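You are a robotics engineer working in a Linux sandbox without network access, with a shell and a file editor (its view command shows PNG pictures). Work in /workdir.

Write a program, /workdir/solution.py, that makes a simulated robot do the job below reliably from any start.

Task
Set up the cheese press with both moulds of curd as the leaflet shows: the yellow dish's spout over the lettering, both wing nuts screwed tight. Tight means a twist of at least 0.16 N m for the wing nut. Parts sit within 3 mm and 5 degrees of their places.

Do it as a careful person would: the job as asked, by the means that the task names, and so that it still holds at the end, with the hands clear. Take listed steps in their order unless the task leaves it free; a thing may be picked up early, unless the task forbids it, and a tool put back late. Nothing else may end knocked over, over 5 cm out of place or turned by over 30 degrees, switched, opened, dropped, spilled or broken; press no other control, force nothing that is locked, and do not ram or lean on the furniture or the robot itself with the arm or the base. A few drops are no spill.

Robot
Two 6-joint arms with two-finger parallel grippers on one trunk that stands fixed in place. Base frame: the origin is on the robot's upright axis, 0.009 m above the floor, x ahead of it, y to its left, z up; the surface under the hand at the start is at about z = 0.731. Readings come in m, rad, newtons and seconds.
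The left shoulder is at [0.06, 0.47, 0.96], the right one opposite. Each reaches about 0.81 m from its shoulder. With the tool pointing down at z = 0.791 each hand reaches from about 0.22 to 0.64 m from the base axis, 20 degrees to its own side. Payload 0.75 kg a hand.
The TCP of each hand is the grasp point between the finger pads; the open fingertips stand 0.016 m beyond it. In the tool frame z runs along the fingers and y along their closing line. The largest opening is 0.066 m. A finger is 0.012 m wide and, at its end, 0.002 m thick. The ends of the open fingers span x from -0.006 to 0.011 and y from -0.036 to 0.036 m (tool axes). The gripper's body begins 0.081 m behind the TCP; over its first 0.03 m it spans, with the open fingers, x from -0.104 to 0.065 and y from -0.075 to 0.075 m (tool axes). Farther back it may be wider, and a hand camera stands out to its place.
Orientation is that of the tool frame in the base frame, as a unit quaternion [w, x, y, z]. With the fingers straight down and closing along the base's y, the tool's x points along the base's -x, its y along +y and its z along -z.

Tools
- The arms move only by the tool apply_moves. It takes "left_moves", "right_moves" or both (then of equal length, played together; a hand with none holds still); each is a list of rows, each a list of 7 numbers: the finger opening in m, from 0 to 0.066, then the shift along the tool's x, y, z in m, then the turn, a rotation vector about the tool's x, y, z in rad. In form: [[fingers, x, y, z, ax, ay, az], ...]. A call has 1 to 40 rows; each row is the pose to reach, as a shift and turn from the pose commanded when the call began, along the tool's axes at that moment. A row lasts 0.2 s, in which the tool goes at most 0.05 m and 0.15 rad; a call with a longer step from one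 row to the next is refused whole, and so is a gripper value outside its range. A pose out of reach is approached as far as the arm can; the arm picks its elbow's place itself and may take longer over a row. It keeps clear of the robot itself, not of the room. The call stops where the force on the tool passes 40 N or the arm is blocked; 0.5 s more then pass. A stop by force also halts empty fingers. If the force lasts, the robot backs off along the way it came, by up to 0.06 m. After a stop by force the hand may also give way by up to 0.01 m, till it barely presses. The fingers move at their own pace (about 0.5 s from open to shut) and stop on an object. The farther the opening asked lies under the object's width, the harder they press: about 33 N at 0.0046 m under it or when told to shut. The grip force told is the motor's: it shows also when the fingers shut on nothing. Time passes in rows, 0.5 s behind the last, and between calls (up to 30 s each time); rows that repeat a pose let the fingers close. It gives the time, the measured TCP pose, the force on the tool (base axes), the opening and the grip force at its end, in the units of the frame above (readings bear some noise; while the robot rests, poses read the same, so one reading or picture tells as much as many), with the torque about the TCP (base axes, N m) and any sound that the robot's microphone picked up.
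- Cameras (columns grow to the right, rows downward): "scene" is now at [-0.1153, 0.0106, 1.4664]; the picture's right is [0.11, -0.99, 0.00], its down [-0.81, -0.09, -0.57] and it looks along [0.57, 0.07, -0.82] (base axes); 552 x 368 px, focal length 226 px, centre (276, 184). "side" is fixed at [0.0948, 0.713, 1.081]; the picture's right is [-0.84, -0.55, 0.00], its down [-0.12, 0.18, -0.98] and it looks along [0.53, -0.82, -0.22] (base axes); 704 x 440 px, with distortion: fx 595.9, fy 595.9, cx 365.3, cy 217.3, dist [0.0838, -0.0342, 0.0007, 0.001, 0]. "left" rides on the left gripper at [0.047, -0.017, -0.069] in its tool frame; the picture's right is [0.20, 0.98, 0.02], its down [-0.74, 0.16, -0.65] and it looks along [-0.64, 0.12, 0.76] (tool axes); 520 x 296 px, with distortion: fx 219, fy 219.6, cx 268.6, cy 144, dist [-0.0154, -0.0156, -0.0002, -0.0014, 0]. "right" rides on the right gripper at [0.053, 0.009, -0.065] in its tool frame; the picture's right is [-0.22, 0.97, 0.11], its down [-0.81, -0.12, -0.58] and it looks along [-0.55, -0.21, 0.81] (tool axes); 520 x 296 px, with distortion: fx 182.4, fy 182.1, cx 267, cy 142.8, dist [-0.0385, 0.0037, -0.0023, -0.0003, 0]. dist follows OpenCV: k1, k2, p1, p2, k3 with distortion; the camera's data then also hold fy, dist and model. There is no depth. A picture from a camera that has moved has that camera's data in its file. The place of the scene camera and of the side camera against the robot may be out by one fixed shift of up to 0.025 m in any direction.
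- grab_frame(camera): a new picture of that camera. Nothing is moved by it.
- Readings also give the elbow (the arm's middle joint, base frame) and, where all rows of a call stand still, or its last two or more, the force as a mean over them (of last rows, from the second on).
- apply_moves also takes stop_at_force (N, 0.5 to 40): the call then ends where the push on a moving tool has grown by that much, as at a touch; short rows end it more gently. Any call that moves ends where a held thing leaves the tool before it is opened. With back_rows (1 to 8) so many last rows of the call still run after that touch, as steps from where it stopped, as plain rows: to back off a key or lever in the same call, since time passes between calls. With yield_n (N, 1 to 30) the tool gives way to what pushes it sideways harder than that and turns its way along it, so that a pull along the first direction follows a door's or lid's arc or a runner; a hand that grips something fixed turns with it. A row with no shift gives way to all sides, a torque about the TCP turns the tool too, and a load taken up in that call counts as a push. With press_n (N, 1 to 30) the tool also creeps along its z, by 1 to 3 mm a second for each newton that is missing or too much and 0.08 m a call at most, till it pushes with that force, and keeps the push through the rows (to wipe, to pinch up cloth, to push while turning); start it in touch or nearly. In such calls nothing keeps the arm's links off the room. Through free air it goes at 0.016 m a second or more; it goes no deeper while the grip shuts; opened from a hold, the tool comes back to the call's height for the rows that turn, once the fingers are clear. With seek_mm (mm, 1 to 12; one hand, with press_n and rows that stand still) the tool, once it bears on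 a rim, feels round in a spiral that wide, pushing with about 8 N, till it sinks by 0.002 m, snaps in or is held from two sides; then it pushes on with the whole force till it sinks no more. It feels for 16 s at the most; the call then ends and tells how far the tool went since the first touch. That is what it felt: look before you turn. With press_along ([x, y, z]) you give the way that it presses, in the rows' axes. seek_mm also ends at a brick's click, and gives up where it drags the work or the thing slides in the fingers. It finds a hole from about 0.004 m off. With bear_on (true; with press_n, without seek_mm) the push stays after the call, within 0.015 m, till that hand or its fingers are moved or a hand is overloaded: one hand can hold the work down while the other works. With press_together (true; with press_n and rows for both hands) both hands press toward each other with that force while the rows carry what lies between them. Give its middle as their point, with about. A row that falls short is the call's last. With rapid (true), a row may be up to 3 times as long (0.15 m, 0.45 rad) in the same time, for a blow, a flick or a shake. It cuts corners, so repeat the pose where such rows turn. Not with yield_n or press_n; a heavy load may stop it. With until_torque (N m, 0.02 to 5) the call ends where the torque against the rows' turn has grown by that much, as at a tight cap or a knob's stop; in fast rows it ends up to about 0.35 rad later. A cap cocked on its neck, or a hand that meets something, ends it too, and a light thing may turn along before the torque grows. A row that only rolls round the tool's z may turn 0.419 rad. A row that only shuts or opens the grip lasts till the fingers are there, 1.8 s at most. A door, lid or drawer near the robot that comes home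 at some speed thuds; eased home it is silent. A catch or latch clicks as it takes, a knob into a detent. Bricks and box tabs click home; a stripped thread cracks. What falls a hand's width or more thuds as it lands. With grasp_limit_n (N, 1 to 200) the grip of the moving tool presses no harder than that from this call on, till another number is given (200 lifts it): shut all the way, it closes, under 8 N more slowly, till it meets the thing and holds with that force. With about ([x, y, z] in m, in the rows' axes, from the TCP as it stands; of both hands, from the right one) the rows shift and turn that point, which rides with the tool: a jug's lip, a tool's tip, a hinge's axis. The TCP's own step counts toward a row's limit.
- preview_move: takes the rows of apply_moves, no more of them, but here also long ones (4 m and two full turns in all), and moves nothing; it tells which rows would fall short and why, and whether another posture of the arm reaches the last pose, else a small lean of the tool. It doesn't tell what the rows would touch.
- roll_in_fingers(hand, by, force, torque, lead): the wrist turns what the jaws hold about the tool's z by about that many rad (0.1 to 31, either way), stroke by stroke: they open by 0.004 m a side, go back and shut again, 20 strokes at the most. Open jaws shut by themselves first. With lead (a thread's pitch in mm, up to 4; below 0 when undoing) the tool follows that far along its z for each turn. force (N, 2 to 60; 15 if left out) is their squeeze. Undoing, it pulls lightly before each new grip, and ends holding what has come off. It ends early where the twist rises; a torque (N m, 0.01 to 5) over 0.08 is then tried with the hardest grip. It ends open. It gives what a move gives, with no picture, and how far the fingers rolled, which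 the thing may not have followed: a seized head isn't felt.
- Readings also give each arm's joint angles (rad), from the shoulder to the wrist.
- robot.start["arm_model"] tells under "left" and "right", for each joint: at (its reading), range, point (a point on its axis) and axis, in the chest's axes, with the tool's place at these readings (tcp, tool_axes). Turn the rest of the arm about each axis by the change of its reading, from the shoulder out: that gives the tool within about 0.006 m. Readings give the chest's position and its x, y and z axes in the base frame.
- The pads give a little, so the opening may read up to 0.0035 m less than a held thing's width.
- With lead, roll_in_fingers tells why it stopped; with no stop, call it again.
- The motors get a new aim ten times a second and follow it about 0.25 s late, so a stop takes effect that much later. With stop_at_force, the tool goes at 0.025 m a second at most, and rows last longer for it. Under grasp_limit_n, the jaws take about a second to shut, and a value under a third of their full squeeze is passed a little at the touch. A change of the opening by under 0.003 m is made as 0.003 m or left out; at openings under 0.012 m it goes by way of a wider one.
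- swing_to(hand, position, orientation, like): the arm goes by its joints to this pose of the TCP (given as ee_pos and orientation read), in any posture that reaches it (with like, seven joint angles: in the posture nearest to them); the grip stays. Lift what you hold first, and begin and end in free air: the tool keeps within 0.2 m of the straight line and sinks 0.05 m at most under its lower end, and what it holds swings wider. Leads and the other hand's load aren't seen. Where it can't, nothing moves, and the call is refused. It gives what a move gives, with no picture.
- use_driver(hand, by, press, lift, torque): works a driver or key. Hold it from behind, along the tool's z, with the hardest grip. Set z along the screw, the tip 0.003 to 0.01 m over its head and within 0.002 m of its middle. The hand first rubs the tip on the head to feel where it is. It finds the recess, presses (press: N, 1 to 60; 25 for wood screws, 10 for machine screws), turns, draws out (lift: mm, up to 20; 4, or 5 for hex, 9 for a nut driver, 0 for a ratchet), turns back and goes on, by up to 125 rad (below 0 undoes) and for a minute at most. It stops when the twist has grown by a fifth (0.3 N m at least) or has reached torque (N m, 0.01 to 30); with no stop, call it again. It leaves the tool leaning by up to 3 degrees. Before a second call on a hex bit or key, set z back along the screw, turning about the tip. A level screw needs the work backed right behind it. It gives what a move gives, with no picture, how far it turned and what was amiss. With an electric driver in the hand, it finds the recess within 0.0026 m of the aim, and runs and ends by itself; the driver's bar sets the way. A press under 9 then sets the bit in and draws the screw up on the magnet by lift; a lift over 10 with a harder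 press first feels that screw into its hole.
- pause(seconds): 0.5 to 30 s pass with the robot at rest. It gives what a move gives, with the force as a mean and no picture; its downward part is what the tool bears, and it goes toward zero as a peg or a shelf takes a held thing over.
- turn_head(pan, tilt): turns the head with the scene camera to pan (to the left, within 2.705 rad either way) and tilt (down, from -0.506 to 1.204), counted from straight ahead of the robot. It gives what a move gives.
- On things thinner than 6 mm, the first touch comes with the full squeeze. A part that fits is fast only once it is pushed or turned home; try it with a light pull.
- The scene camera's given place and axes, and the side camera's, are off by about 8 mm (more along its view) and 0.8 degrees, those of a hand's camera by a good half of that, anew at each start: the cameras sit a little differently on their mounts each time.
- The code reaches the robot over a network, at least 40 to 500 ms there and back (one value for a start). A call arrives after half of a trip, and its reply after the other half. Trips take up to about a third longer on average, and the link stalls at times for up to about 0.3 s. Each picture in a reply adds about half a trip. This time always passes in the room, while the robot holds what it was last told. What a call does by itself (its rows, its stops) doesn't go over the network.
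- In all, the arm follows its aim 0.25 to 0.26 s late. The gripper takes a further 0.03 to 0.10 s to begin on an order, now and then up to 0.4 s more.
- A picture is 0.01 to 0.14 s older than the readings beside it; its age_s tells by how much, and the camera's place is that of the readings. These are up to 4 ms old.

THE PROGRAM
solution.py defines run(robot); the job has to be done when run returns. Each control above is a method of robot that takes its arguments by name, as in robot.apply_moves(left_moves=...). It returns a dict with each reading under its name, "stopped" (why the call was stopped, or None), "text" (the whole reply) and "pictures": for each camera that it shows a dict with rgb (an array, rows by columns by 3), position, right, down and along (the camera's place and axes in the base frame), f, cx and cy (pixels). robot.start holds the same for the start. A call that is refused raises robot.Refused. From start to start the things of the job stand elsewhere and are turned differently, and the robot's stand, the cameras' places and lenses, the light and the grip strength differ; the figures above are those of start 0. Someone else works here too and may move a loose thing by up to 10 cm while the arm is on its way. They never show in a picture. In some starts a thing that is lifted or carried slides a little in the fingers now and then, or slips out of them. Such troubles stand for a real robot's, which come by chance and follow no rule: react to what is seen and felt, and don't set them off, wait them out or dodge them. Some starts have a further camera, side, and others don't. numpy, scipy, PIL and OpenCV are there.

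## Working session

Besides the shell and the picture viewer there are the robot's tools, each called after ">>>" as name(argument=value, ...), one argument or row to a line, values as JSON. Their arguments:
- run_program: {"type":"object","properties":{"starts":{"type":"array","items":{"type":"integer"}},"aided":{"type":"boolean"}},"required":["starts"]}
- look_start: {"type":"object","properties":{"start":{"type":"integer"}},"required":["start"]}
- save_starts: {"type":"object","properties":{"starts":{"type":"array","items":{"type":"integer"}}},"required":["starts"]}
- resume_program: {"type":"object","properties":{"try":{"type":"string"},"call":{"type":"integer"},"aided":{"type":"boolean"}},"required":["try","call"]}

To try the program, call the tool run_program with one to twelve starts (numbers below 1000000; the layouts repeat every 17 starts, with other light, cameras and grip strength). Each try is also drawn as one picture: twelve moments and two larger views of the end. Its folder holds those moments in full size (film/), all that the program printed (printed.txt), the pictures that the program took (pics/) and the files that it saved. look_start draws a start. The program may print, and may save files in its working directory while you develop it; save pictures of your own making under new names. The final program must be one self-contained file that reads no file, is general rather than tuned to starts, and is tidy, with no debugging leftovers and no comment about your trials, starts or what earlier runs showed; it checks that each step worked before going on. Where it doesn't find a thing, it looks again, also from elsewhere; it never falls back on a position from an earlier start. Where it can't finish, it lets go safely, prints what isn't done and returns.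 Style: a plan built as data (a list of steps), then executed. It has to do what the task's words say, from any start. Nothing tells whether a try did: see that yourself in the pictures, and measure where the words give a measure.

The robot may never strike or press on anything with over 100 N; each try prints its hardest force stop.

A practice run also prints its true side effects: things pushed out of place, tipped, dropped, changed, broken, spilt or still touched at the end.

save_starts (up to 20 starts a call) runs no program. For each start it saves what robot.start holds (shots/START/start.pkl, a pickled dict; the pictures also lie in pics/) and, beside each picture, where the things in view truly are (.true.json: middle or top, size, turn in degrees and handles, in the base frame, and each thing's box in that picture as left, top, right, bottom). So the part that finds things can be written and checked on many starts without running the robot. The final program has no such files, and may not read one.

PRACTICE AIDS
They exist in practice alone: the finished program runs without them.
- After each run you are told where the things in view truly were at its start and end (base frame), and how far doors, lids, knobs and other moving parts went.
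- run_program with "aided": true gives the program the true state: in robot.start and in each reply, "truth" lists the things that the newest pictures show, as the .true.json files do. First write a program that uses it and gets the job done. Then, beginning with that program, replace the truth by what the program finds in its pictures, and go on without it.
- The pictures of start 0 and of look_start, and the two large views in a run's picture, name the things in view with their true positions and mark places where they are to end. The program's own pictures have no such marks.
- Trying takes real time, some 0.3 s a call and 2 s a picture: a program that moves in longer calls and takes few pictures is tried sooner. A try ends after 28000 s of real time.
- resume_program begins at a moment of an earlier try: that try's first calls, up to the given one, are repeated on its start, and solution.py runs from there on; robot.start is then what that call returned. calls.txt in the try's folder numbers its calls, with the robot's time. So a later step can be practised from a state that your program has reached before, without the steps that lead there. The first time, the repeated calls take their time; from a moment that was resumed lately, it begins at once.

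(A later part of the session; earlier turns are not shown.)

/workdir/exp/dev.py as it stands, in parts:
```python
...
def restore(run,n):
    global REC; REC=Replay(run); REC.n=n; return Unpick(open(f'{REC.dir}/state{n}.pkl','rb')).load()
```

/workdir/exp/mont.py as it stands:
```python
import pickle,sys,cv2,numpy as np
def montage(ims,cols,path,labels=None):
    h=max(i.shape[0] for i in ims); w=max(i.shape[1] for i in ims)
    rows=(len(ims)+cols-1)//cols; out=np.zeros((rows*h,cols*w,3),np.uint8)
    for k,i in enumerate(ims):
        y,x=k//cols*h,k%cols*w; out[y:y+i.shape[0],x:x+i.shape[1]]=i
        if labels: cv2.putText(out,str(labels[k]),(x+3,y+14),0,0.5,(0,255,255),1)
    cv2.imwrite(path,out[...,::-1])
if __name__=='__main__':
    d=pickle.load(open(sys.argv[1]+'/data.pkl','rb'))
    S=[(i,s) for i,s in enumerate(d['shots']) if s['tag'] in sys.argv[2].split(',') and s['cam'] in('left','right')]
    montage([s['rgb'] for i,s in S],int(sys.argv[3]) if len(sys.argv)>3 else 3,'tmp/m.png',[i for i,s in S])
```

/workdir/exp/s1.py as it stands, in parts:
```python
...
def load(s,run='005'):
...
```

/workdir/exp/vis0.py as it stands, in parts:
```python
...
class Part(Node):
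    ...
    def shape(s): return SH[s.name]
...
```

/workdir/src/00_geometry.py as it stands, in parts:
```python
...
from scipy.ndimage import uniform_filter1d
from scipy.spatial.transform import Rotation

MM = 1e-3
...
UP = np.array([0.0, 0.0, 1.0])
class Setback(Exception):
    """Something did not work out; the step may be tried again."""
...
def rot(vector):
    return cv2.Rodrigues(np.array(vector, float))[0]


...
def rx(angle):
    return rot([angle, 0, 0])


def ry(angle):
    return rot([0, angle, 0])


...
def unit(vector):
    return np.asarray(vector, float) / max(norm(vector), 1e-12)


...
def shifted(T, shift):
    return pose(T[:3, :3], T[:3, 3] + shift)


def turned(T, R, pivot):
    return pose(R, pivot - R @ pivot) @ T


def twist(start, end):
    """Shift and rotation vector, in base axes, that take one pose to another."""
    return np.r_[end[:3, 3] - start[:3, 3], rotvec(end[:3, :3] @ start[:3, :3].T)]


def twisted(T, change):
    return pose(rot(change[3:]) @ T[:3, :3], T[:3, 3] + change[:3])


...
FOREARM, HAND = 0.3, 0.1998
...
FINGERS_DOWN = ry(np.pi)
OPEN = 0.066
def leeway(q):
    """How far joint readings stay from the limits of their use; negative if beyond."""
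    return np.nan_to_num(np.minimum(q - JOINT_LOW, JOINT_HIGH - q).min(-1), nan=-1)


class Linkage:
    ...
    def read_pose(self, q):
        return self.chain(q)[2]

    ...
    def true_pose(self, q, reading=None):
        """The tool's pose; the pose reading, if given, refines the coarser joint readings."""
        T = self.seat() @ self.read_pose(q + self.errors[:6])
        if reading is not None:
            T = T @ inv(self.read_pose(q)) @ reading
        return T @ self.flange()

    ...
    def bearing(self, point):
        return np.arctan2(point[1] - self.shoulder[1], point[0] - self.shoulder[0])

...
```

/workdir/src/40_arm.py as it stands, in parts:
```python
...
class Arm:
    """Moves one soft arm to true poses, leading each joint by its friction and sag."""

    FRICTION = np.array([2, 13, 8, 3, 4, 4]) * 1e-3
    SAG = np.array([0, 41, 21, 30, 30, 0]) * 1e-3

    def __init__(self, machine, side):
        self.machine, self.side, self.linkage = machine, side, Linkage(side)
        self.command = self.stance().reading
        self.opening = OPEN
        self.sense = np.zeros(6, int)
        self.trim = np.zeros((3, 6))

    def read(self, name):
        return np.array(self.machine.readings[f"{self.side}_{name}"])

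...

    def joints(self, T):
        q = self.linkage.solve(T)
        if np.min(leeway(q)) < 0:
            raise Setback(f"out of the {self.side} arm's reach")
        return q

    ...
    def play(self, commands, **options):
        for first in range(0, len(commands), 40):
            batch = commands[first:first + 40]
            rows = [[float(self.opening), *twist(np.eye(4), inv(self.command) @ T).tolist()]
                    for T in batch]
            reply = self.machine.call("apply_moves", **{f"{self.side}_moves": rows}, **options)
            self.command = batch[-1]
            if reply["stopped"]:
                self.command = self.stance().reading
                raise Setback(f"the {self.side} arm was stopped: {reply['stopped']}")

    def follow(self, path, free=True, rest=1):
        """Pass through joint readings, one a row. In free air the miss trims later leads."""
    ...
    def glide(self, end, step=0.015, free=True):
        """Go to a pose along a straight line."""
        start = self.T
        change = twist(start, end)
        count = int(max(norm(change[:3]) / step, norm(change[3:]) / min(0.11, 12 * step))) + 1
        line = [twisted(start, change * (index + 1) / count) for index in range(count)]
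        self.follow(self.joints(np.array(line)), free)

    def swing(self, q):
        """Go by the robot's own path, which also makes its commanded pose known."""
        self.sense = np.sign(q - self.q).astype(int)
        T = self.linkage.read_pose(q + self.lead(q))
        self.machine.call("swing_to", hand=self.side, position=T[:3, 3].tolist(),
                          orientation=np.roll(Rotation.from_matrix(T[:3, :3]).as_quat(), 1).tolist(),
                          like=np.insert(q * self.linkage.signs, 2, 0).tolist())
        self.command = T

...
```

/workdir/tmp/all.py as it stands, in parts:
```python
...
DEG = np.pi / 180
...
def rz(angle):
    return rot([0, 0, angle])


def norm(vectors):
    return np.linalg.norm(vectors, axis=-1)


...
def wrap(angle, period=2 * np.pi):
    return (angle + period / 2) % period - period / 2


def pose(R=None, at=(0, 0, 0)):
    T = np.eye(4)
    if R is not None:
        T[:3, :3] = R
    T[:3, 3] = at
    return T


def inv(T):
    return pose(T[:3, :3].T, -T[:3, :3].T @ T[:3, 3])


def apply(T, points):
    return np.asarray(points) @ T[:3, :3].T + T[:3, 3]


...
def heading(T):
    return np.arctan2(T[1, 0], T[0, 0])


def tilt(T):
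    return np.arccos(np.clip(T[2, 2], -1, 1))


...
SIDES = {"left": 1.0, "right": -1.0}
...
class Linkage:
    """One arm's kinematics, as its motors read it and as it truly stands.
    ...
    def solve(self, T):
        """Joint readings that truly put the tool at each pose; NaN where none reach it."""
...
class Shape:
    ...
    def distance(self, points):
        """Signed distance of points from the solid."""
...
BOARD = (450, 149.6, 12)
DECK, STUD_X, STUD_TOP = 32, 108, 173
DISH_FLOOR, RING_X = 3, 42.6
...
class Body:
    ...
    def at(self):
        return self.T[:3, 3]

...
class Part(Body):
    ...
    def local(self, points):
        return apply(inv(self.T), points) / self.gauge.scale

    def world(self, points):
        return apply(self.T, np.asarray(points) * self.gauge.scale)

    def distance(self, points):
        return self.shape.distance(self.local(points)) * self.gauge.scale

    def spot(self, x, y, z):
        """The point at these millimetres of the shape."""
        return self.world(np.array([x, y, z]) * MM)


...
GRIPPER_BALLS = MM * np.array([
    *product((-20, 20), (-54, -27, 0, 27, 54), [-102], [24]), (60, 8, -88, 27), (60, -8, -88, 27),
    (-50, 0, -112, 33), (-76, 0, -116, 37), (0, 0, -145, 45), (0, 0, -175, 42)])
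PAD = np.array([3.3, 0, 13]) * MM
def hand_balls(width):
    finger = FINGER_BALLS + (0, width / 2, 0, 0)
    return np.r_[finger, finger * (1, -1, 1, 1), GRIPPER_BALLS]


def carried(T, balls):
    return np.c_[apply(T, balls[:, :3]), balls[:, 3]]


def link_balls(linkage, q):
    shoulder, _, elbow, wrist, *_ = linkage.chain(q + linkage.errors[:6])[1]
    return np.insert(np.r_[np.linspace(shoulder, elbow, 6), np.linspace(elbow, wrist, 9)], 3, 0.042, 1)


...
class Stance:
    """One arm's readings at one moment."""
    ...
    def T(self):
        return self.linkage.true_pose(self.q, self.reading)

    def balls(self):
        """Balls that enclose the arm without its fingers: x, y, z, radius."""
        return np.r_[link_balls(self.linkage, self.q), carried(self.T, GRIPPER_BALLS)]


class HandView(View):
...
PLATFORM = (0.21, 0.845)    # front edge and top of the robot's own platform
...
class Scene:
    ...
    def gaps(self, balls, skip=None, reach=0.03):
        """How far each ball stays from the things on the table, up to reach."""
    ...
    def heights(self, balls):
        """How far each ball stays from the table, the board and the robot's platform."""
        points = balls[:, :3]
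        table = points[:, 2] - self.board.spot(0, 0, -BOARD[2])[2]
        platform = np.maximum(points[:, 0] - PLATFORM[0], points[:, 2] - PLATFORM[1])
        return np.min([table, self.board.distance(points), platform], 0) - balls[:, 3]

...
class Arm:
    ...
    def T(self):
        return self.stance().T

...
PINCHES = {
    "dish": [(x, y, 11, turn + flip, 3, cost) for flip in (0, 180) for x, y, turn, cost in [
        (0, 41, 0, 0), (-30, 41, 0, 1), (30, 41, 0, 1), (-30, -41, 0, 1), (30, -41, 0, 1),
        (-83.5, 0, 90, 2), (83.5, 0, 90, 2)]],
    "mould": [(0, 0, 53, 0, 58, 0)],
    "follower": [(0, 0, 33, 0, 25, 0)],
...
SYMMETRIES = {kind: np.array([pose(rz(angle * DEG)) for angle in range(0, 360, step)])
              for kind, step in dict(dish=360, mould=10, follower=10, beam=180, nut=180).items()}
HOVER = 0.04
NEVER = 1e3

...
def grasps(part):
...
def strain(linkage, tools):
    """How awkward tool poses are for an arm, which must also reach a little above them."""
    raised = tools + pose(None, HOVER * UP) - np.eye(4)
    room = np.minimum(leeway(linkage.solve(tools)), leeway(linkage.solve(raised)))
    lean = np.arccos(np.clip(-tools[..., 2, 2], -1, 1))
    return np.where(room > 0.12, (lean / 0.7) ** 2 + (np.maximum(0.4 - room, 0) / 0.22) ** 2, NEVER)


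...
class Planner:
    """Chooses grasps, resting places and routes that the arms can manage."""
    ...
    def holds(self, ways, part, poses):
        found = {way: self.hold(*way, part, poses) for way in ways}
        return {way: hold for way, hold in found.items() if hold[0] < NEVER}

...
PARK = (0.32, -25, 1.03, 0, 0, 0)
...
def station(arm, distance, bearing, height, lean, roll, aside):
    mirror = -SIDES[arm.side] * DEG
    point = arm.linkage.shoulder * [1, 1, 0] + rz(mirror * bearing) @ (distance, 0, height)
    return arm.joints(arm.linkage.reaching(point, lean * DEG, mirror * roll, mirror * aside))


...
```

View /workdir/start0/pics/000_scene.png

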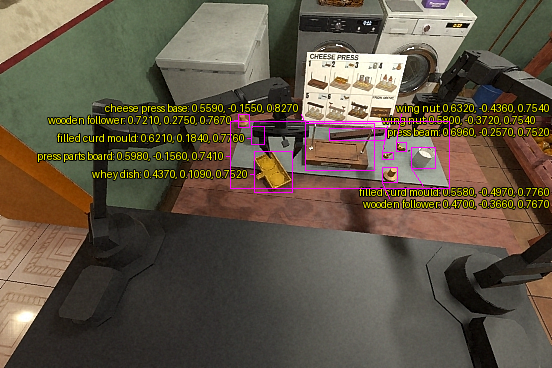

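```bash
cd /workdir && cat > exp/worlds.py <<'E'
from dev import *
import dev
class FakeArm:
    def __init__(s,h,L=None): s.side=h; s.linkage=L or Linkage(h)
def surveyed(s):
    if s in(3,6,7,8,11,12,13,14):
        e=restore(f'014_start{s}',56); return e.scene,[FakeArm(a.side,a.linkage) for a in e.arms]
    W,L=pickle.load(open(f'/workdir/tmp/w{s}.pkl','rb')); return W,[FakeArm(h,L[h]) for h in SIDES]
def seat(W,kind,side):
    x,z={'dish':(0,DECK),'mould':(RING_X,DECK+3),'follower':(RING_X,DECK+51),'beam':(0,STUD_TOP),'nut':(STUD_X,STUD_TOP-7)}[kind]
    return [pose(W.base.T[:3,:3]@rz(a*DEG),W.base.spot(side*x,0,z)) for a in (range(0,180,15) if kind=='nut' else [0])]
E
cat > exp/p3.py <<'E'
from worlds import *
for s in range(17):
    W,A=surveyed(s); P=Planner(W,A); p=[p for p in W.parts if p.kind=='beam'][0]
    for kind in('dish','mould','follower'):
        for side,q in zip((-1,1),[p for p in W.parts if p.kind==kind]): q.T=seat(W,kind,side)[0]
    out=f'{s:2d} base {W.base.at[0]:.2f},{W.base.at[1]:+.2f} beam {p.at[0]:.2f},{p.at[1]:+.2f} {wrap(heading(p.T)+np.pi/2,np.pi)/DEG:+3.0f} leaf {W.board.local(W.leaflet.at)[1]:.2f} studs '+' '.join(f'{min(norm((W.base.spot(k*108,0,0)-a.linkage.shoulder)[:2]) for a in A):.2f}' for k in(-1,1))
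    for x in(0,25,50,80,118):
        PINCHES['beam']=[(k*x,0,9,0,32,0) for k in(-1,1)]
        ways=list(product(P.arms,grasps(p)))
        H=P.holds(ways,p,[p.T])
        if not H: out+=f' | {x}: '+('reach       ' if min(strain(a.linkage,p.T@SYMMETRIES['beam']@g.T).min() for a,g in ways)>=NEVER else 'crowd       '); continue
        w=min(H,key=lambda w:H[w][0]+w[1].cost); c,T=H[w]
        out+=f' | {x}: {w[0].side[0]}c{abs(np.arcsin(T[2,1]))/DEG:2.0f} l{180-tilt(T)/DEG:2.0f} {c+w[1].cost:3.0f}'
    print(out)
E
cd exp && python p3.py
```

```text
 0 base 0.55,-0.16 beam 0.69,-0.27 +14 leaf 0.27 studs 0.64 0.53 | 0: crowd        | 25: crowd        | 50: crowd        | 80: crowd        | 118: crowd       
 1 base 0.49,-0.08 beam 0.60,-0.16 -13 leaf 0.25 studs 0.61 0.51 | 0: rc 0 l30   4 | 25: rc 0 l20   4 | 50: rc10 l32   2 | 80: rc 0 l20   0 | 118: rc 0 l10   0
 2 base 0.50,-0.21 beam 0.67,-0.17  -8 leaf 0.26 studs 0.58 0.46 | 0: crowd        | 25: crowd        | 50: crowd        | 80: crowd        | 118: rc 5 l21   2
 3 base 0.48,+0.02 beam 0.61,+0.02 +19 leaf 0.27 studs 0.54 0.58 | 0: crowd        | 25: crowd        | 50: lc 0 l40  16 | 80: lc10 l41   5 | 118: lc10 l32  15
 4 base 0.50,-0.14 beam 0.65,-0.14  +3 leaf 0.25 studs 0.62 0.49 | 0: crowd        | 25: crowd        | 50: crowd        | 80: crowd        | 118: crowd       
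 5 base 0.51,-0.10 beam 0.64,-0.08  +3 leaf 0.25 studs 0.65 0.52 | 0: crowd        | 25: crowd        | 50: crowd        | 80: crowd        | 118: crowd       
 6 base 0.51,-0.08 beam 0.66,-0.09  -2 leaf 0.26 studs 0.64 0.54 | 0: reach        | 25: crowd        | 50: crowd        | 80: crowd        | 118: crowd       
 7 base 0.50,+0.01 beam 0.63,+0.02  -4 leaf 0.25 studs 0.57 0.58 | 0: reach        | 25: reach        | 50: reach        | 80: crowd        | 118: crowd       
 8 base 0.50,-0.07 beam 0.64,-0.03 -10 leaf 0.26 studs 0.62 0.53 | 0: reach        | 25: crowd        | 50: crowd        | 80: rc10 l31  17 | 118: rc10 l22  16
 9 base 0.50,-0.06 beam 0.66,-0.07  +5 leaf 0.26 studs 0.61 0.54 | 0: reach        | 25: reach        | 50: reach        | 80: reach        | 118: crowd       
10 base 0.49,+0.03 beam 0.61,+0.06 +23 leaf 0.25 studs 0.53 0.59 | 0: crowd        | 25: lc 0 l40  16 | 50: lc10 l41   4 | 80: lc10 l32  15 | 118: lc10 l22  16
11 base 0.49,-0.16 beam 0.63,-0.17  -6 leaf 0.26 studs 0.60 0.47 | 0: rc10 l32   2 | 25: rc10 l22   2 | 50: rc10 l22   2 | 80: rc10 l22   1 | 118: rc10 l14   1
12 base 0.48,-0.06 beam 0.62,-0.08  +8 leaf 0.26 studs 0.60 0.52 | 0: crowd        | 25: crowd        | 50: crowd        | 80: crowd        | 118: crowd       
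13 base 0.51,-0.13 beam 0.62,-0.12  -0 leaf 0.24 studs 0.63 0.50 | 0: crowd        | 25: crowd        | 50: rc10 l31  17 | 80: rc10 l22  15 | 118: rc 0 l30   3
14 base 0.48,-0.16 beam 0.63,-0.14  +3 leaf 0.27 studs 0.59 0.47 | 0: crowd        | 25: crowd        | 50: crowd        | 80: rc10 l22   2 | 118: rc10 l14   2
15 base 0.49,+0.00 beam 0.65,-0.17  +4 leaf 0.26 studs 0.57 0.56 | 0: crowd        | 25: crowd        | 50: crowd        | 80: crowd        | 118: rc10 l22   3
16 base 0.50,-0.08 beam 0.63,-0.16 -15 leaf 0.26 studs 0.62 0.53 | 0: rc10 l22   4 | 25: rc 0 l30   4 | 50: rc 0 l30   2 | 80: rc10 l22   1 | 118: rc 0 l20   1
```

```bash
cd /workdir && cat > exp/p4.py <<'E'
from worlds import *
for s in (0,4,5,6,7,8,9,12,15):
    W,A=surveyed(s); P=Planner(W,A); p=[p for p in W.parts if p.kind=='beam'][0]
    for kind in('dish','mould','follower'):
        for side,q in zip((-1,1),[p for p in W.parts if p.kind==kind]): q.T=seat(W,kind,side)[0]
    print(s,'leaflet',W.board.local(W.leaflet.at),tilt(W.leaflet.T)/DEG,'beam',W.board.local(p.at),tilt(p.T)/DEG,'gap to leaflet',W.leaflet.distance(p.world(p.shape.points)).min())
    for x in(0,60,118):
        PINCHES['beam']=[(k*x,0,9,0,32,0) for k in(-1,1)]; R=[]
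        for a,g in product(P.arms,grasps(p)):
            for T in p.T@SYMMETRIES['beam']@g.T:
                if strain(a.linkage,T)<NEVER:
                    hand=carried(T,hand_balls(g.opening)); B=np.r_[hand,link_balls(a.linkage,a.linkage.solve(T))]
                    D=[(t.distance(B[:,:3])-B[:,3],t.kind) for t in [W.leaflet,*W.parts] if t is not p]; d,k=min(D,key=lambda e:e[0].min()); i=d.argmin()
                    R.append((round(d.min()*1e3),k,(apply(inv(T),B[i,:3])*1e3).round().tolist(),a.side,'cant',round(abs(np.arcsin(T[2,1]))/DEG),'lean',round(180-tilt(T)/DEG),'floor',round(W.heights(hand).min()*1e3,1)))
        print('   ',x,len(R),max(R) if R else '')
E
cd exp && python p4.py
```

```text
0 leaflet [0.06 0.27 0.12] 60.00072073719141 beam [ 0.11  0.1  -0.  ] 0.0422650349457997 gap to leaflet 0.04107126526098954
    0 16 (13, 'base', [22.0, -47.0, -36.0], 'right', 'cant', 27, 'lean', 33, 'floor', -1.1)
    60 12 (42, 'base', [26.0, -50.0, -45.0], 'right', 'cant', 27, 'lean', 29, 'floor', -1.0)
    118 8 (37, 'base', [60.0, -8.0, -88.0], 'right', 'cant', 27, 'lean', 33, 'floor', -1.0)
4 leaflet [0.04 0.25 0.13] 60.015188666596565 beam [-0.02  0.12 -0.  ] 0.0861034506613481 gap to leaflet 0.020182414603735127
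    0 14 (8, 'base', [20.0, 54.0, -102.0], 'right', 'cant', 27, 'lean', 47, 'floor', -0.8)
    60 19 (27, 'leaflet', [8.0, -24.0, 16.0], 'right', 'cant', 19, 'lean', 35, 'floor', -0.0)
    118 24 (24, 'leaflet', [8.0, -24.0, 16.0], 'right', 'cant', 27, 'lean', 33, 'floor', -0.8)
5 leaflet [-0.01  0.25  0.13] 59.99881123385966 beam [-0.02  0.09 -0.  ] 0.0315279990492809 gap to leaflet 0.0532090702683604
    0 8 (-16, 'mould', [-20.0, -54.0, -102.0], 'right', 'cant', 27, 'lean', 33, 'floor', -0.8)
    60 17 (9, 'base', [10.0, 50.0, -45.0], 'right', 'cant', 19, 'lean', 44, 'floor', -0.0)
    118 24 (14, 'base', [13.0, 47.0, -36.0], 'right', 'cant', 19, 'lean', 27, 'floor', -0.1)
6 leaflet [-0.05  0.26  0.13] 60.01826306108587 beam [ 0.02  0.12 -0.  ] 0.05720097047948905 gap to leaflet 0.03645119442656457
    0 0 
    60 9 (17, 'base', [-26.0, -50.0, -55.0], 'right', 'cant', 19, 'lean', 35, 'floor', -0.0)
    118 21 (23, 'base', [22.0, -47.0, -36.0], 'right', 'cant', 19, 'lean', 35, 'floor', -0.1)
7 leaflet [0.01 0.25 0.13] 60.029289452722665 beam [-0.01  0.09 -0.  ] 0.037955845344405846 gap to leaflet 0.05460814738333963
    0 0 
    60 0 
    118 27 (17, 'base', [22.0, 47.0, -36.0], 'left', 'cant', 27, 'lean', 47, 'floor', -1.0)
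8 leaflet [0.02 0.26 0.12] 60.023344264659336 beam [-0.04  0.1  -0.  ] 0.025697208809455117 gap to leaflet 0.04661397263698285
    0 0 
    60 16 (-6, 'base', [19.0, 51.0, -55.0], 'right', 'cant', 19, 'lean', 53, 'floor', -0.5)
    118 40 (1, 'base', [18.0, 45.0, -28.0], 'right', 'cant', 10, 'lean', 22, 'floor', 0.5)
9 leaflet [0.02 0.26 0.12] 60.019323022762464 beam [ 0.02  0.13 -0.  ] 0.10447786574283609 gap to leaflet 0.038707653795392635
    0 0 
    60 0 
    118 6 (30, 'base', [26.0, -50.0, -45.0], 'right', 'cant', 27, 'lean', 29, 'floor', -0.7)
12 leaflet [-0.    0.26  0.12] 60.025010775706534 beam [ 0.02  0.1  -0.  ] 0.031123691125052456 gap to leaflet 0.04962376961966063
    0 10 (7, 'mould', [20.0, -54.0, -102.0], 'right', 'cant', 27, 'lean', 40, 'floor', -1.2)
    60 16 (24, 'base', [10.0, -50.0, -45.0], 'right', 'cant', 19, 'lean', 35, 'floor', -0.4)
    118 29 (25, 'base', [-23.0, 50.0, -45.0], 'right', 'cant', 19, 'lean', 19, 'floor', -0.4)
15 leaflet [-0.01  0.26  0.12] 60.00486128307072 beam [ 0.17  0.12 -0.  ] 0.08332440369150336 gap to leaflet 0.05280010994045724
    0 28 (35, 'nut', [-7.0, -50.0, -45.0], 'right', 'cant', 19, 'lean', 27, 'floor', -0.4)
    60 27 (28, 'nut', [-23.0, 50.0, -45.0], 'right', 'cant', 27, 'lean', 29, 'floor', -1.3)
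    118 29 (7, 'nut', [-10.0, 36.0, -8.0], 'right', 'cant', 10, 'lean', 22, 'floor', 0.6)
```

```bash
cd /workdir && cat > src/45_planning.py <<'E'
# ------------------------------------------------------------------- planning

# Where the pads may pinch each kind: x, y, z, turn of the tool, width, and a cost.
PINCHES = {
    "dish": [(x, y, 11, turn + flip, 3, cost) for flip in (0, 180) for x, y, turn, cost in [
        (0, 41, 0, 0), (-30, 41, 0, 1), (30, 41, 0, 1), (-30, -41, 0, 1), (30, -41, 0, 1),
        (-83.5, 0, 90, 2), (83.5, 0, 90, 2)]],
    "mould": [(0, 0, 53, 0, 58, 0)],
    "follower": [(0, 0, 33, 0, 25, 0)],
    "beam": [(x, 0, 9, 0, 32, abs(x) / 12) for x in (0, -20, 20, -40, 40, -80, 80, -116, 116)],
    "nut": [(0, 0, 5.5, 0, 19, 0), (0, 0, 15, 90, 50, 4)],
}
SYMMETRIES = {kind: np.array([pose(rz(angle * DEG)) for angle in range(0, 360, step)])
              for kind, step in dict(dish=360, mould=10, follower=10, beam=180, nut=180).items()}
LEVERS = np.array([0.65, 0.65, 0.45, 0.22, 0.25, 0.1])    # farthest travel per radian of each joint
HOVER = 0.04
NEVER = 1e3


@dataclass(eq=False)
class Grasp:
    """A way to hold a part: the tool's pose in the part's axes."""

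    T: np.ndarray
    width: float
    cost: float = 0.0

    @property
    def opening(self):
        return min(OPEN, self.width + 0.013)


def grasps(part):
    found = []
    cants = (0, -10, 10, -16, 16, -21, 21) if part.kind == "beam" else (0,)
    for (*point, turn, width, cost), lean, cant in product(
            PINCHES[part.kind], np.arange(-67.5, 68, 7.5), cants):
        R = rz(turn * DEG) @ rx(cant * DEG) @ ry(lean * DEG) @ FINGERS_DOWN
        grasp = Grasp(pose(R, np.array(point) * MM * part.gauge.scale - R @ PAD),
                      width * MM * part.gauge.scale, cost + (cant / 12) ** 2)
        hand = carried(grasp.T, hand_balls(grasp.opening))
        rise = max(0, 2 * MM - (hand[:, 2] - hand[:, 3]).min())
        grasp.T = shifted(grasp.T, rise * UP)
        body = carried(part.T @ grasp.T, GRIPPER_BALLS)
        if rise < 6 * MM and (part.distance(body[:, :3]) - body[:, 3]).min() > 2 * MM:
            found.append(grasp)
    return found


def cramp(q):
    """A cost that grows as joint readings near their limits."""
    room = leeway(q)
    return np.where(room > 0.06, (np.maximum(0.4 - room, 0) / 0.2) ** 2, NEVER)


def strain(linkage, tools, rise):
    """How awkward tool poses are for an arm, which must also reach a little above them."""
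    raised = tools + pose(None, rise * UP) - np.eye(4)
    lean = np.arccos(np.clip(-tools[..., 2, 2], -1, 1))
    return (lean / 0.7) ** 2 + np.maximum(cramp(linkage.solve(tools)), cramp(linkage.solve(raised)))


@dataclass
class Transfer:
    """One arm takes a part with the tool at a pose, maybe only to set it down on the way."""

    arm: Arm
    grasp: Grasp
    tool: np.ndarray
    cost: float
    stopover: np.ndarray = None


class Planner:
    """Chooses grasps, resting places, viewpoints and routes that the arms can manage."""

    def __init__(self, scene, arms):
        self.scene, self.arms = scene, arms

    def other(self, arm):
        return self.arms[arm is self.arms[0]]

    def crowding(self, arm, tool, grasp, part, rise):
        """A cost that grows as the open hand, on its way down, comes near other things."""
        hand = carried(tool, hand_balls(grasp.opening))
        if self.scene.heights(hand).min() < -MM:
            return NEVER
        balls = np.r_[hand, hand + (0, 0, rise / 2, 0), hand + (0, 0, rise, 0),
                      link_balls(arm.linkage, arm.linkage.solve(tool))]
        gap = self.scene.gaps(balls, part, 0.014).min()
        return ((0.014 - gap) / 0.007) ** 2 + 10 * (gap < 2 * MM) if gap > -2 * MM else NEVER

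    def hold(self, arm, grasp, part, poses, rise=HOVER):
        """The easiest way to have a grasp on the part at one of these poses: cost and tool."""
        tools = (np.array(poses)[:, None] @ SYMMETRIES[part.kind] @ grasp.T).reshape(-1, 4, 4)
        strains = strain(arm.linkage, tools, rise)
        best = NEVER, None
        for index in np.argsort(strains):
            if strains[index] >= best[0]:
                break
            cost = strains[index] + self.crowding(arm, tools[index], grasp, part, rise)
            if cost < best[0]:
                best = cost, tools[index]
        return best

    def holds(self, ways, part, poses, rise=HOVER):
        found = {way: self.hold(*way, part, poses, rise) for way in ways}
        return {way: (way[1].cost + cost, tool) for way, (cost, tool) in found.items()
                if cost < NEVER}

    def transfer(self, part, goals, rise):
        """The next move of a part: to one of its goals, or to a place for a better grasp."""
        ways = list(product(self.arms, grasps(part)))
        picks, places = self.holds(ways, part, [part.T]), self.holds(ways, part, goals, rise)
        options = [Transfer(*way, tool, cost + places[way][0])
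                   for way, (cost, tool) in picks.items() if way in places]
        if picks and places and min((option.cost for option in options), default=NEVER) > 7:
            options += self.relays(part, picks, places)
        if not options:
            raise Setback(f"no arm can get at the {part.kind}")
        return min(options, key=lambda option: option.cost)

    def resting_places(self, part):
        """Free, level places in front of the robot at which the part can stand."""
        scene, places = self.scene, []
        foot = part.shape.points[::3] * scene.gauge.scale * (1, 1, 0)
        angles = np.arange(0, 360 / len(SYMMETRIES[part.kind]), 20) * DEG
        front = scene.board.spot(0, -BOARD[1], 0)[0] - 0.13
        for x, y, angle in product(np.arange(max(front, 0.29), 0.63, 0.025),
                                   np.arange(-0.4, 0.41, 0.04), angles):
            T = pose(rz(angle), (x, y, 0))
            floor = scene.floor(apply(T, foot))
            T[2, 3] = floor.max()
            if np.ptp(floor) < 3 * MM:
                balls = np.insert(apply(T, foot + 0.015 * UP), 3, 0, axis=1)
                if scene.gaps(balls, part).min() > 0.02 and balls[:, 0].min() > PLATFORM[0] + 0.04:
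                    places.append(T)
        return np.array(places).reshape(-1, 4, 4)

    def relays(self, part, picks, places):
        spots = self.resting_places(part)
        variants = spots[:, None] @ SYMMETRIES[part.kind]

        def ranked(holds):
            ways = sorted(holds, key=lambda way: holds[way][0])[:40]
            return ways, np.array([
                holds[arm, grasp][0] + strain(arm.linkage, variants @ grasp.T, HOVER).min(1)
                for arm, grasp in ways])

        def easiest(holds, ways, costs, spot):
            tried = [(way, *self.hold(*way, part, [spot]))
                     for way in (ways[index] for index in np.argsort(costs)[:3])]
            return min(((way[1].cost + holds[way][0] + cost, way) for way, cost, _ in tried),
                       key=lambda entry: entry[0])

        (takers, taking), (setters, setting) = ranked(picks), ranked(places)
        for index in np.argsort(taking.min(0) + setting.min(0))[:25]:
            first, way = easiest(picks, takers, taking[:, index], spots[index])
            second, _ = easiest(places, setters, setting[:, index], spots[index])
            if first + second < NEVER:
                yield Transfer(*way, picks[way][1], first + second + 5, spots[index])

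    def clearance(self, arm):
        """A function that tells how far the arm and its load stay from all else."""
        hand, other = hand_balls(max(arm.opening, arm.stance().width)), self.other(arm).balls()
        if arm.load:
            rim = apply(arm.hold, arm.load.shape.points[::2] * self.scene.gauge.scale)
            hand = np.r_[hand, np.insert(rim, 3, 0, axis=1)]

        def gap(q):
            balls = np.r_[carried(arm.linkage.true_pose(q), hand), link_balls(arm.linkage, q)]
            apart = cdist(balls[:, :3], other[:, :3]) - balls[:, 3:] - other[:, 3]
            return min(self.scene.gaps(balls, arm.load).min(), self.scene.heights(balls).min(),
                       apart.min() - 0.02)

        return gap

    def route(self, arm, goal):
        """Joint readings to pass through on a short and clear way to the goal."""
        gap, start, risks = self.clearance(arm), arm.q, {}
        least = min(0.009, gap(start), gap(goal)) - 3 * MM

        def detours(q):
            T = arm.linkage.true_pose(q)
            outward = rz(arm.linkage.bearing(T[:3, 3]))[:, 0]
            found = np.r_[
                arm.linkage.solve(np.array([
                    shifted(T, up * UP - back * outward)
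                    for up, back in product((0.05, 0.1, 0.16, 0.23), (0, 0.07, 0.16))])),
                q - np.outer((0.2, 0.4), (0, 1, 0, 0, 0, 0))]
            return [q, *found[leeway(found) > 0.03]]

        def length(path):
            return norm(np.diff(path, axis=0) * LEVERS).sum()

        def risk(*leg):
            key = np.array(leg).tobytes()
            if key not in risks:
                risks[key] = 0
                samples = np.linspace(*leg, int(length(leg) / 0.015) + 1)
                for q in np.r_[samples[4::5], samples]:
                    room = gap(q)
                    if room < least:
                        risks[key] = NEVER
                        break
                    risks[key] += 0.3 * max(0, 1 - room / 0.03) ** 2
            return risks[key]

        best, chosen = NEVER, None
        for path in sorted(([start, *vias, goal] for vias in product(detours(start), detours(goal))),
                           key=length):
            cost = length(path)
            for index in (0, 2, 1):
                cost += risk(*path[index:index + 2]) if cost < best else 0
            if cost < best:
                best, chosen = cost, path
        if chosen is None:
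            raise Setback(f"no clear way for the {arm.side} arm")
        return chosen

    def viewpoint(self, arm, target, eyes, distance):
        """Joint readings for a clear look at a point, from another side than these eyes'."""
        gap, other = self.clearance(arm), self.other(arm).stance().balls()
        tries = np.array(list(product(np.arange(0, 360, 15) * DEG, np.array([25, 38, 52, 66]) * DEG,
                                      np.arange(-90, 91, 45) * DEG, (0, 0.04, 0.09, 0.16, 0.25))))
        turns = Rotation.from_euler("ZXZX", np.c_[tries[:, 0], -np.pi / 2 - tries[:, 1], tries[:, 2],
                                                  np.full(len(tries), -ABOVE_FINGERS)])
        sights = turns.apply(rx(ABOVE_FINGERS)[:, 2])
        cameras = np.array([pose(*entry) for entry in zip(
            turns.as_matrix(), target - sights * (distance + tries[:, 3:]))])
        q = arm.linkage.solve(cameras @ inv(arm.linkage.mount))
        costs = (cramp(q) + tries[:, 3] / 0.05 + ((tries[:, 1] - 40 * DEG) / 0.45) ** 2
                 + sum(4 * (sights @ unit(target - eye)) ** 2 for eye in eyes))
        for index in np.argsort(costs)[:(costs < NEVER).sum()]:
            line = np.linspace(cameras[index, :3, 3], target, 12)
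            if (cdist(line, other[:, :3]) - other[:, 3]).min() > 0.01 and gap(q[index]) > 0.022:
                return q[index]
        raise Setback(f"the {arm.side} arm finds no place to look from")
E
python - <<'E'
import re
p='/workdir/src/45_planning.py'; s=open(p).read()
s=s.replace("HOVER = 0.04\n","ABOVE_FINGERS = 14 * DEG    # how far over its middle a hand's picture is free of the fingers\nHOVER = 0.04\n"); open(p,'w').write(s)
p='/workdir/src/00_geometry.py'; s=open(p).read()
s=s.replace("from scipy.spatial.transform","from scipy.spatial.distance import cdist\nfrom scipy.spatial.transform"); open(p,'w').write(s)
p='/workdir/src/40_arm.py'; s=open(p).read()
s=s.replace('''    SAG = np.array([0, 41, 21, 30, 30, 0]) * 1e-3
''','''    SAG = np.array([0, 41, 21, 30, 30, 0]) * 1e-3
    load = hold = None    # the part in the fingers, and its pose in the tool's axes
''')
s=s.replace('''    def joints(self, T):''','''    def balls(self):
        stance = self.stance()
        return np.r_[stance.balls(), carried(stance.T, hand_balls(stance.width)[::5])]

    def joints(self, T):''')
s=s.replace('''            self.command = batch[-1]
''','''            self.command = batch[-1]
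            if self.load:
                self.load.T = self.T @ self.hold
''')
s=s.replace('''    def swing(self, q):''','''    def travel(self, route):
        """Go from each of these joint readings to the next by the joints' straight way."""
        path = []
        for start, end in zip(route, route[1:]):
            tools = [self.linkage.read_pose(q) for q in np.linspace(start, end, 11)]
            steps = np.array([twist(*pair) for pair in zip(tools, tools[1:])])
            count = np.ceil(10 * max(norm(steps[:, :3]).max() / 0.032, norm(steps[:, 3:]).max() / 0.115))
            path += list(np.linspace(start, end, int(count) + 1)[1:])
        self.follow(path or route[-1:])

    def reach(self, T, tolerance=1.5 * MM):
        for step in (0.008, 0.004, 0.004):
            self.glide(T, step)
            if norm(twist(self.T, T)[:3]) < tolerance:
                break

    def aim(self, point, shift, turn=0.0):
        """Shift a point level and turn the tool about the upright, by the finer wrist alone."""
        x, y, z = point - apply(self.T, -HAND * UP)
        swivel = (turn * x - shift[1]) / z, (turn * y + shift[0]) / z, turn
        self.play([self.command @ turned(np.eye(4), rot(swivel @ self.T[:3, :3]), -HAND * UP)])

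    def sink(self, depth):
        """Lower the command, and tell how much of that the tool did not follow."""
        before, q = self.T, self.q
        step = self.joints(shifted(before, -depth * UP)) - q
        self.play([twisted(self.command, twist(*map(self.linkage.read_pose, (q, q + step * share))))
                   for share in (0.5, 1)])
        return depth - (before - self.T)[2, 3]

    def swing(self, q):''')
open(p,'w').write(s)
E
cat > exp/worlds.py <<'E'
from dev import *
import dev
class FakeArm(Arm):
    def __init__(s,h,L=None): s.side=h; s.linkage=L or Linkage(h); s.opening=OPEN; s.q0=station(s,*PARK)
    def stance(s): return Stance(s.linkage,s.q0,s.linkage.read_pose(s.q0),s.opening)
def surveyed(s):
    if s in(3,6,7,8,11,12,13,14):
        e=restore(f'014_start{s}',56); return e.scene,[FakeArm(a.side,a.linkage) for a in e.arms]
    W,L=pickle.load(open(f'/workdir/tmp/w{s}.pkl','rb')); return W,[FakeArm(h,L[h]) for h in SIDES]
def seat(W,kind,side):
    x,z={'dish':(0,DECK),'mould':(RING_X,DECK+3),'follower':(RING_X,DECK+51),'beam':(0,132.4),'nut':(STUD_X,STUD_TOP-7)}[kind]
    return [pose(W.base.T[:3,:3]@rz(a*DEG),W.base.spot(side*x,0,z)) for a in (range(0,180,15) if kind=='nut' else [0])]
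E
cat > exp/p5.py <<'E'
from worlds import *
def go(P,a,q):
    try: r=P.route(a,q); o=''
    except Setback: o='!'
    a.q0=q; return o
for s in map(int,sys.argv[1:]) if sys.argv[1:] else range(17):
    W,A=surveyed(s); P=Planner(W,A); out=''; t0=time.time()
    for kind in('dish','mould','follower','beam','nut'):
        for side,p in zip((-1,1),sorted([p for p in W.parts if p.kind==kind],key=lambda p:-p.at[1])):
            G=seat(W,kind,side); out+=f'|{kind[:1]}'; rise=.06 if kind=='beam' else .04
            for leg in range(4):
                try: t=P.transfer(p,G,rise)
                except Setback as e: out+=' NONE'; break
                a=t.arm; a.opening=t.grasp.opening; out+=f' {a.side[0]}{180-tilt(t.tool)/DEG:.0f}:{t.cost:.0f}'+(f'x{abs(apply(t.grasp.T,PAD)[0])*1e3:.0f}c{abs(np.arcsin(t.tool[2,1]))/DEG:.0f}' if kind=='beam' else '')
                out+=go(P,a,a.joints(shifted(t.tool,HOVER*UP))); a.load=p; a.hold=inv(t.grasp.T)
                c,T=P.hold(a,t.grasp,p,*((G,rise) if t.stopover is None else ([t.stopover],)))
                out+=go(P,a,a.joints(shifted(T,HOVER*UP))); p.T=T@a.hold; a.load=None
                if t.stopover is None:
                    o=P.other(a)
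                    try: q=P.viewpoint(o,p.at+.02*UP,[(a.T@a.linkage.mount)[:3,3]],.17); out+=go(P,o,q)+f'v{norm((o.T@o.linkage.mount)[:3,3]-p.at)*100:.0f}'; out+=go(P,o,station(o,*PARK))
                    except Setback: out+='noview'
                out+=go(P,a,station(a,*PARK))
                if t.stopover is None: break
            p.T=G[0]
    print(s,round(time.time()-t0),out,flush=True)
E
cd exp && export OMP_NUM_THREADS=1 && (python p5.py 0 1 2 3 4 5 6 7 8 > ../tmp/a.txt 2>&1 & python p5.py 9 10 11 12 13 14 15 16 > ../tmp/b.txt 2>&1; wait; cat ../tmp/a.txt ../tmp/b.txt)
```

```text
Traceback (most recent call last):
  File "/workdir/exp/p5.py", line 20, in <module>
    try: q=P.viewpoint(o,p.at+.02*UP,[(a.T@a.linkage.mount)[:3,3]],.17); out+=go(P,o,q)+f'v{norm((o.T@o.linkage.mount)[:3,3]-p.at)*100:.0f}'; out+=go(P,o,station(o,*PARK))
           ~~~~~~~~~~~^^^^^^^^^^^^^^^^^^^^^^^^^^^^^^^^^^^^^^^^^^^^^^^^^
  File "/workdir/tmp/all.py", line 1310, in viewpoint
    turns = Rotation.from_euler("ZXZX", np.c_[tries[:, 0], -np.pi / 2 - tries[:, 1], tries[:, 2],
  File "scipy/spatial/transform/_rotation.pyx", line 1413, in scipy.spatial.transform._rotation.Rotation.from_euler
ValueError: Expected axis specification to be a non-empty string of upto 3 characters, got ZXZX
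Traceback (most recent call last):
  File "/workdir/exp/p5.py", line 20, in <module>
    try: q=P.viewpoint(o,p.at+.02*UP,[(a.T@a.linkage.mount)[:3,3]],.17); out+=go(P,o,q)+f'v{norm((o.T@o.linkage.mount)[:3,3]-p.at)*100:.0f}'; out+=go(P,o,station(o,*PARK))
           ~~~~~~~~~~~^^^^^^^^^^^^^^^^^^^^^^^^^^^^^^^^^^^^^^^^^^^^^^^^^
  File "/workdir/tmp/all.py", line 1310, in viewpoint
    turns = Rotation.from_euler("ZXZX", np.c_[tries[:, 0], -np.pi / 2 - tries[:, 1], tries[:, 2],
  File "scipy/spatial/transform/_rotation.pyx", line 1413, in scipy.spatial.transform._rotation.Rotation.from_euler
ValueError: Expected axis specification to be a non-empty string of upto 3 characters, got ZXZX
```

```bash
cd /workdir && python - <<'E'
p='/workdir/src/45_planning.py'; s=open(p).read()
a=s.index("        turns = Rotation.from_euler"); b=s.index("        q = arm.linkage.solve(cameras")
s=s[:a]+'''        cameras = np.array([pose(rz(azimuth) @ rx(-np.pi / 2 - dip) @ rz(roll), target)
                            @ pose(rx(-ABOVE_FINGERS), -(distance + farther) * UP)
                            for azimuth, dip, roll, farther in tries])
        sights = cameras[:, :3, :3] @ rx(ABOVE_FINGERS)[:, 2]
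'''+s[b:]; open(p,'w').write(s)
E
cd exp && export OMP_NUM_THREADS=1 && (python p5.py 0 1 2 3 4 5 6 7 8 > ../tmp/a.txt 2>&1 & python p5.py 9 10 11 12 13 14 15 16 > ../tmp/b.txt 2>&1; wait; cat ../tmp/a.txt ../tmp/b.txt)
```

```text
0 11 |d r28:7v22|m l23:6 r15:0v22|m r0:0v22|f l38:9 r15:1v18|f r0:1v22|b r21:9x0c21v18|n r22:2v18|n r8:0v27
1 12 |d l45:12v22|m r15:0v22|m r0:0v18|f l33:5v18|f r19:1v22|b r23:3x0c0v18|n r30:3v18|n r22:1v18
2 10 |d l15:8 r15:2v22|m NONE|m r11:0v34|f r7:1v22|f r0:1v22|b r33:5x0c15v18|n r10:0v18|n r10:0v27
3 12 |d l0:5v27|m l7:1v27|m r37:2v27|f l7:1v18|f r15:2v22|b l38:14x38c0v18|n r30:15 l0:0v18|n r15:1v22
4 13 |d l8:7 r15:2v18|m r6:0v22|m r0:0v22|f l52:7v22|f l38:8 r0:1v18|b r27:11x19c16v18|n r23:2v18|n r0:0v22
5 11 |d l15:8 r15:3v18|m l53:6v27|m r0:0v22|f l38:4v22|f r0:1v18|b r40:16x38c16v18|n r30:3v18|n r0:0v22
6 11 |d l7:9 r8:4v27|m r22:1v22|m r0:0v18|f l37:4v22|f r30:3v27|b r27:20x75c16v18|n r30:3v18|n r0:0v18
7 11 |d l8:5v27|m l30:1v27|m r37:2v27|f l15:1v22|f r22:2v22|b l27:26x111c16v18|n r53:13v18|n r23:9v27
8 11 |d l0:14 l45:9v22|m r15:1v18|f l30:3v22|f l45:5v22|b r24:20x80c10v18|n r7:7 l22:1v18|n r0:0v18
9 10 |d l33:8v23|m l38:4v27|m l38:5v22|f r15:2v18|f r0:1v22|b r26:29x113c21v18|n r30:10v18|n r15:0v22
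10 10 |d l22:4v18|m r37:2v22|m r15:1v27|f l7:1v22|f l22:2v18|b l38:9x0c0v18|n r52:13v18|n r15:0v22
11 13 |d l8:8 r15:2v18|m l37:9 r0:0v22|m r0:0v22|f l53:8v22|f r0:1v22|b r25:4x0c10v18|n r22:1v18|n r0:0v22
12 11 |d l37:9v22|m l38:2v27|m l37:4v22|f r15:1v18|f r0:1v18|b r34:12x20c16v18|n r30:11v18|n r0:0v18
13 12 |d r28:4v18|m r7:0v22|m r0:0v22|f l45:5v22|f l38:9 r0:1v22|b r30:18x79c0v18|n r30:9v18|n r7:0v18
14 10 |d r45:12v27|m l0:5 r0:0v22|f l45:6v22|f r15:0v22|b r27:7x0c16v18|n r12:1v18|n r0:0v22
15 10 |d l8:5v27|m l30:1v27|m r7:2v27|f l29:4v18|f r15:1v22|b r27:7x0c16v18|n r45:3v18|n r15:1v22
16 17 |d l0:15 l45:10v22|m r6:0v22|m r8:0v22|f l30:3v18|f l45:6v18|b r30:5x0c0v18|n r22:8 l22:1v18|n r3:0v18
```

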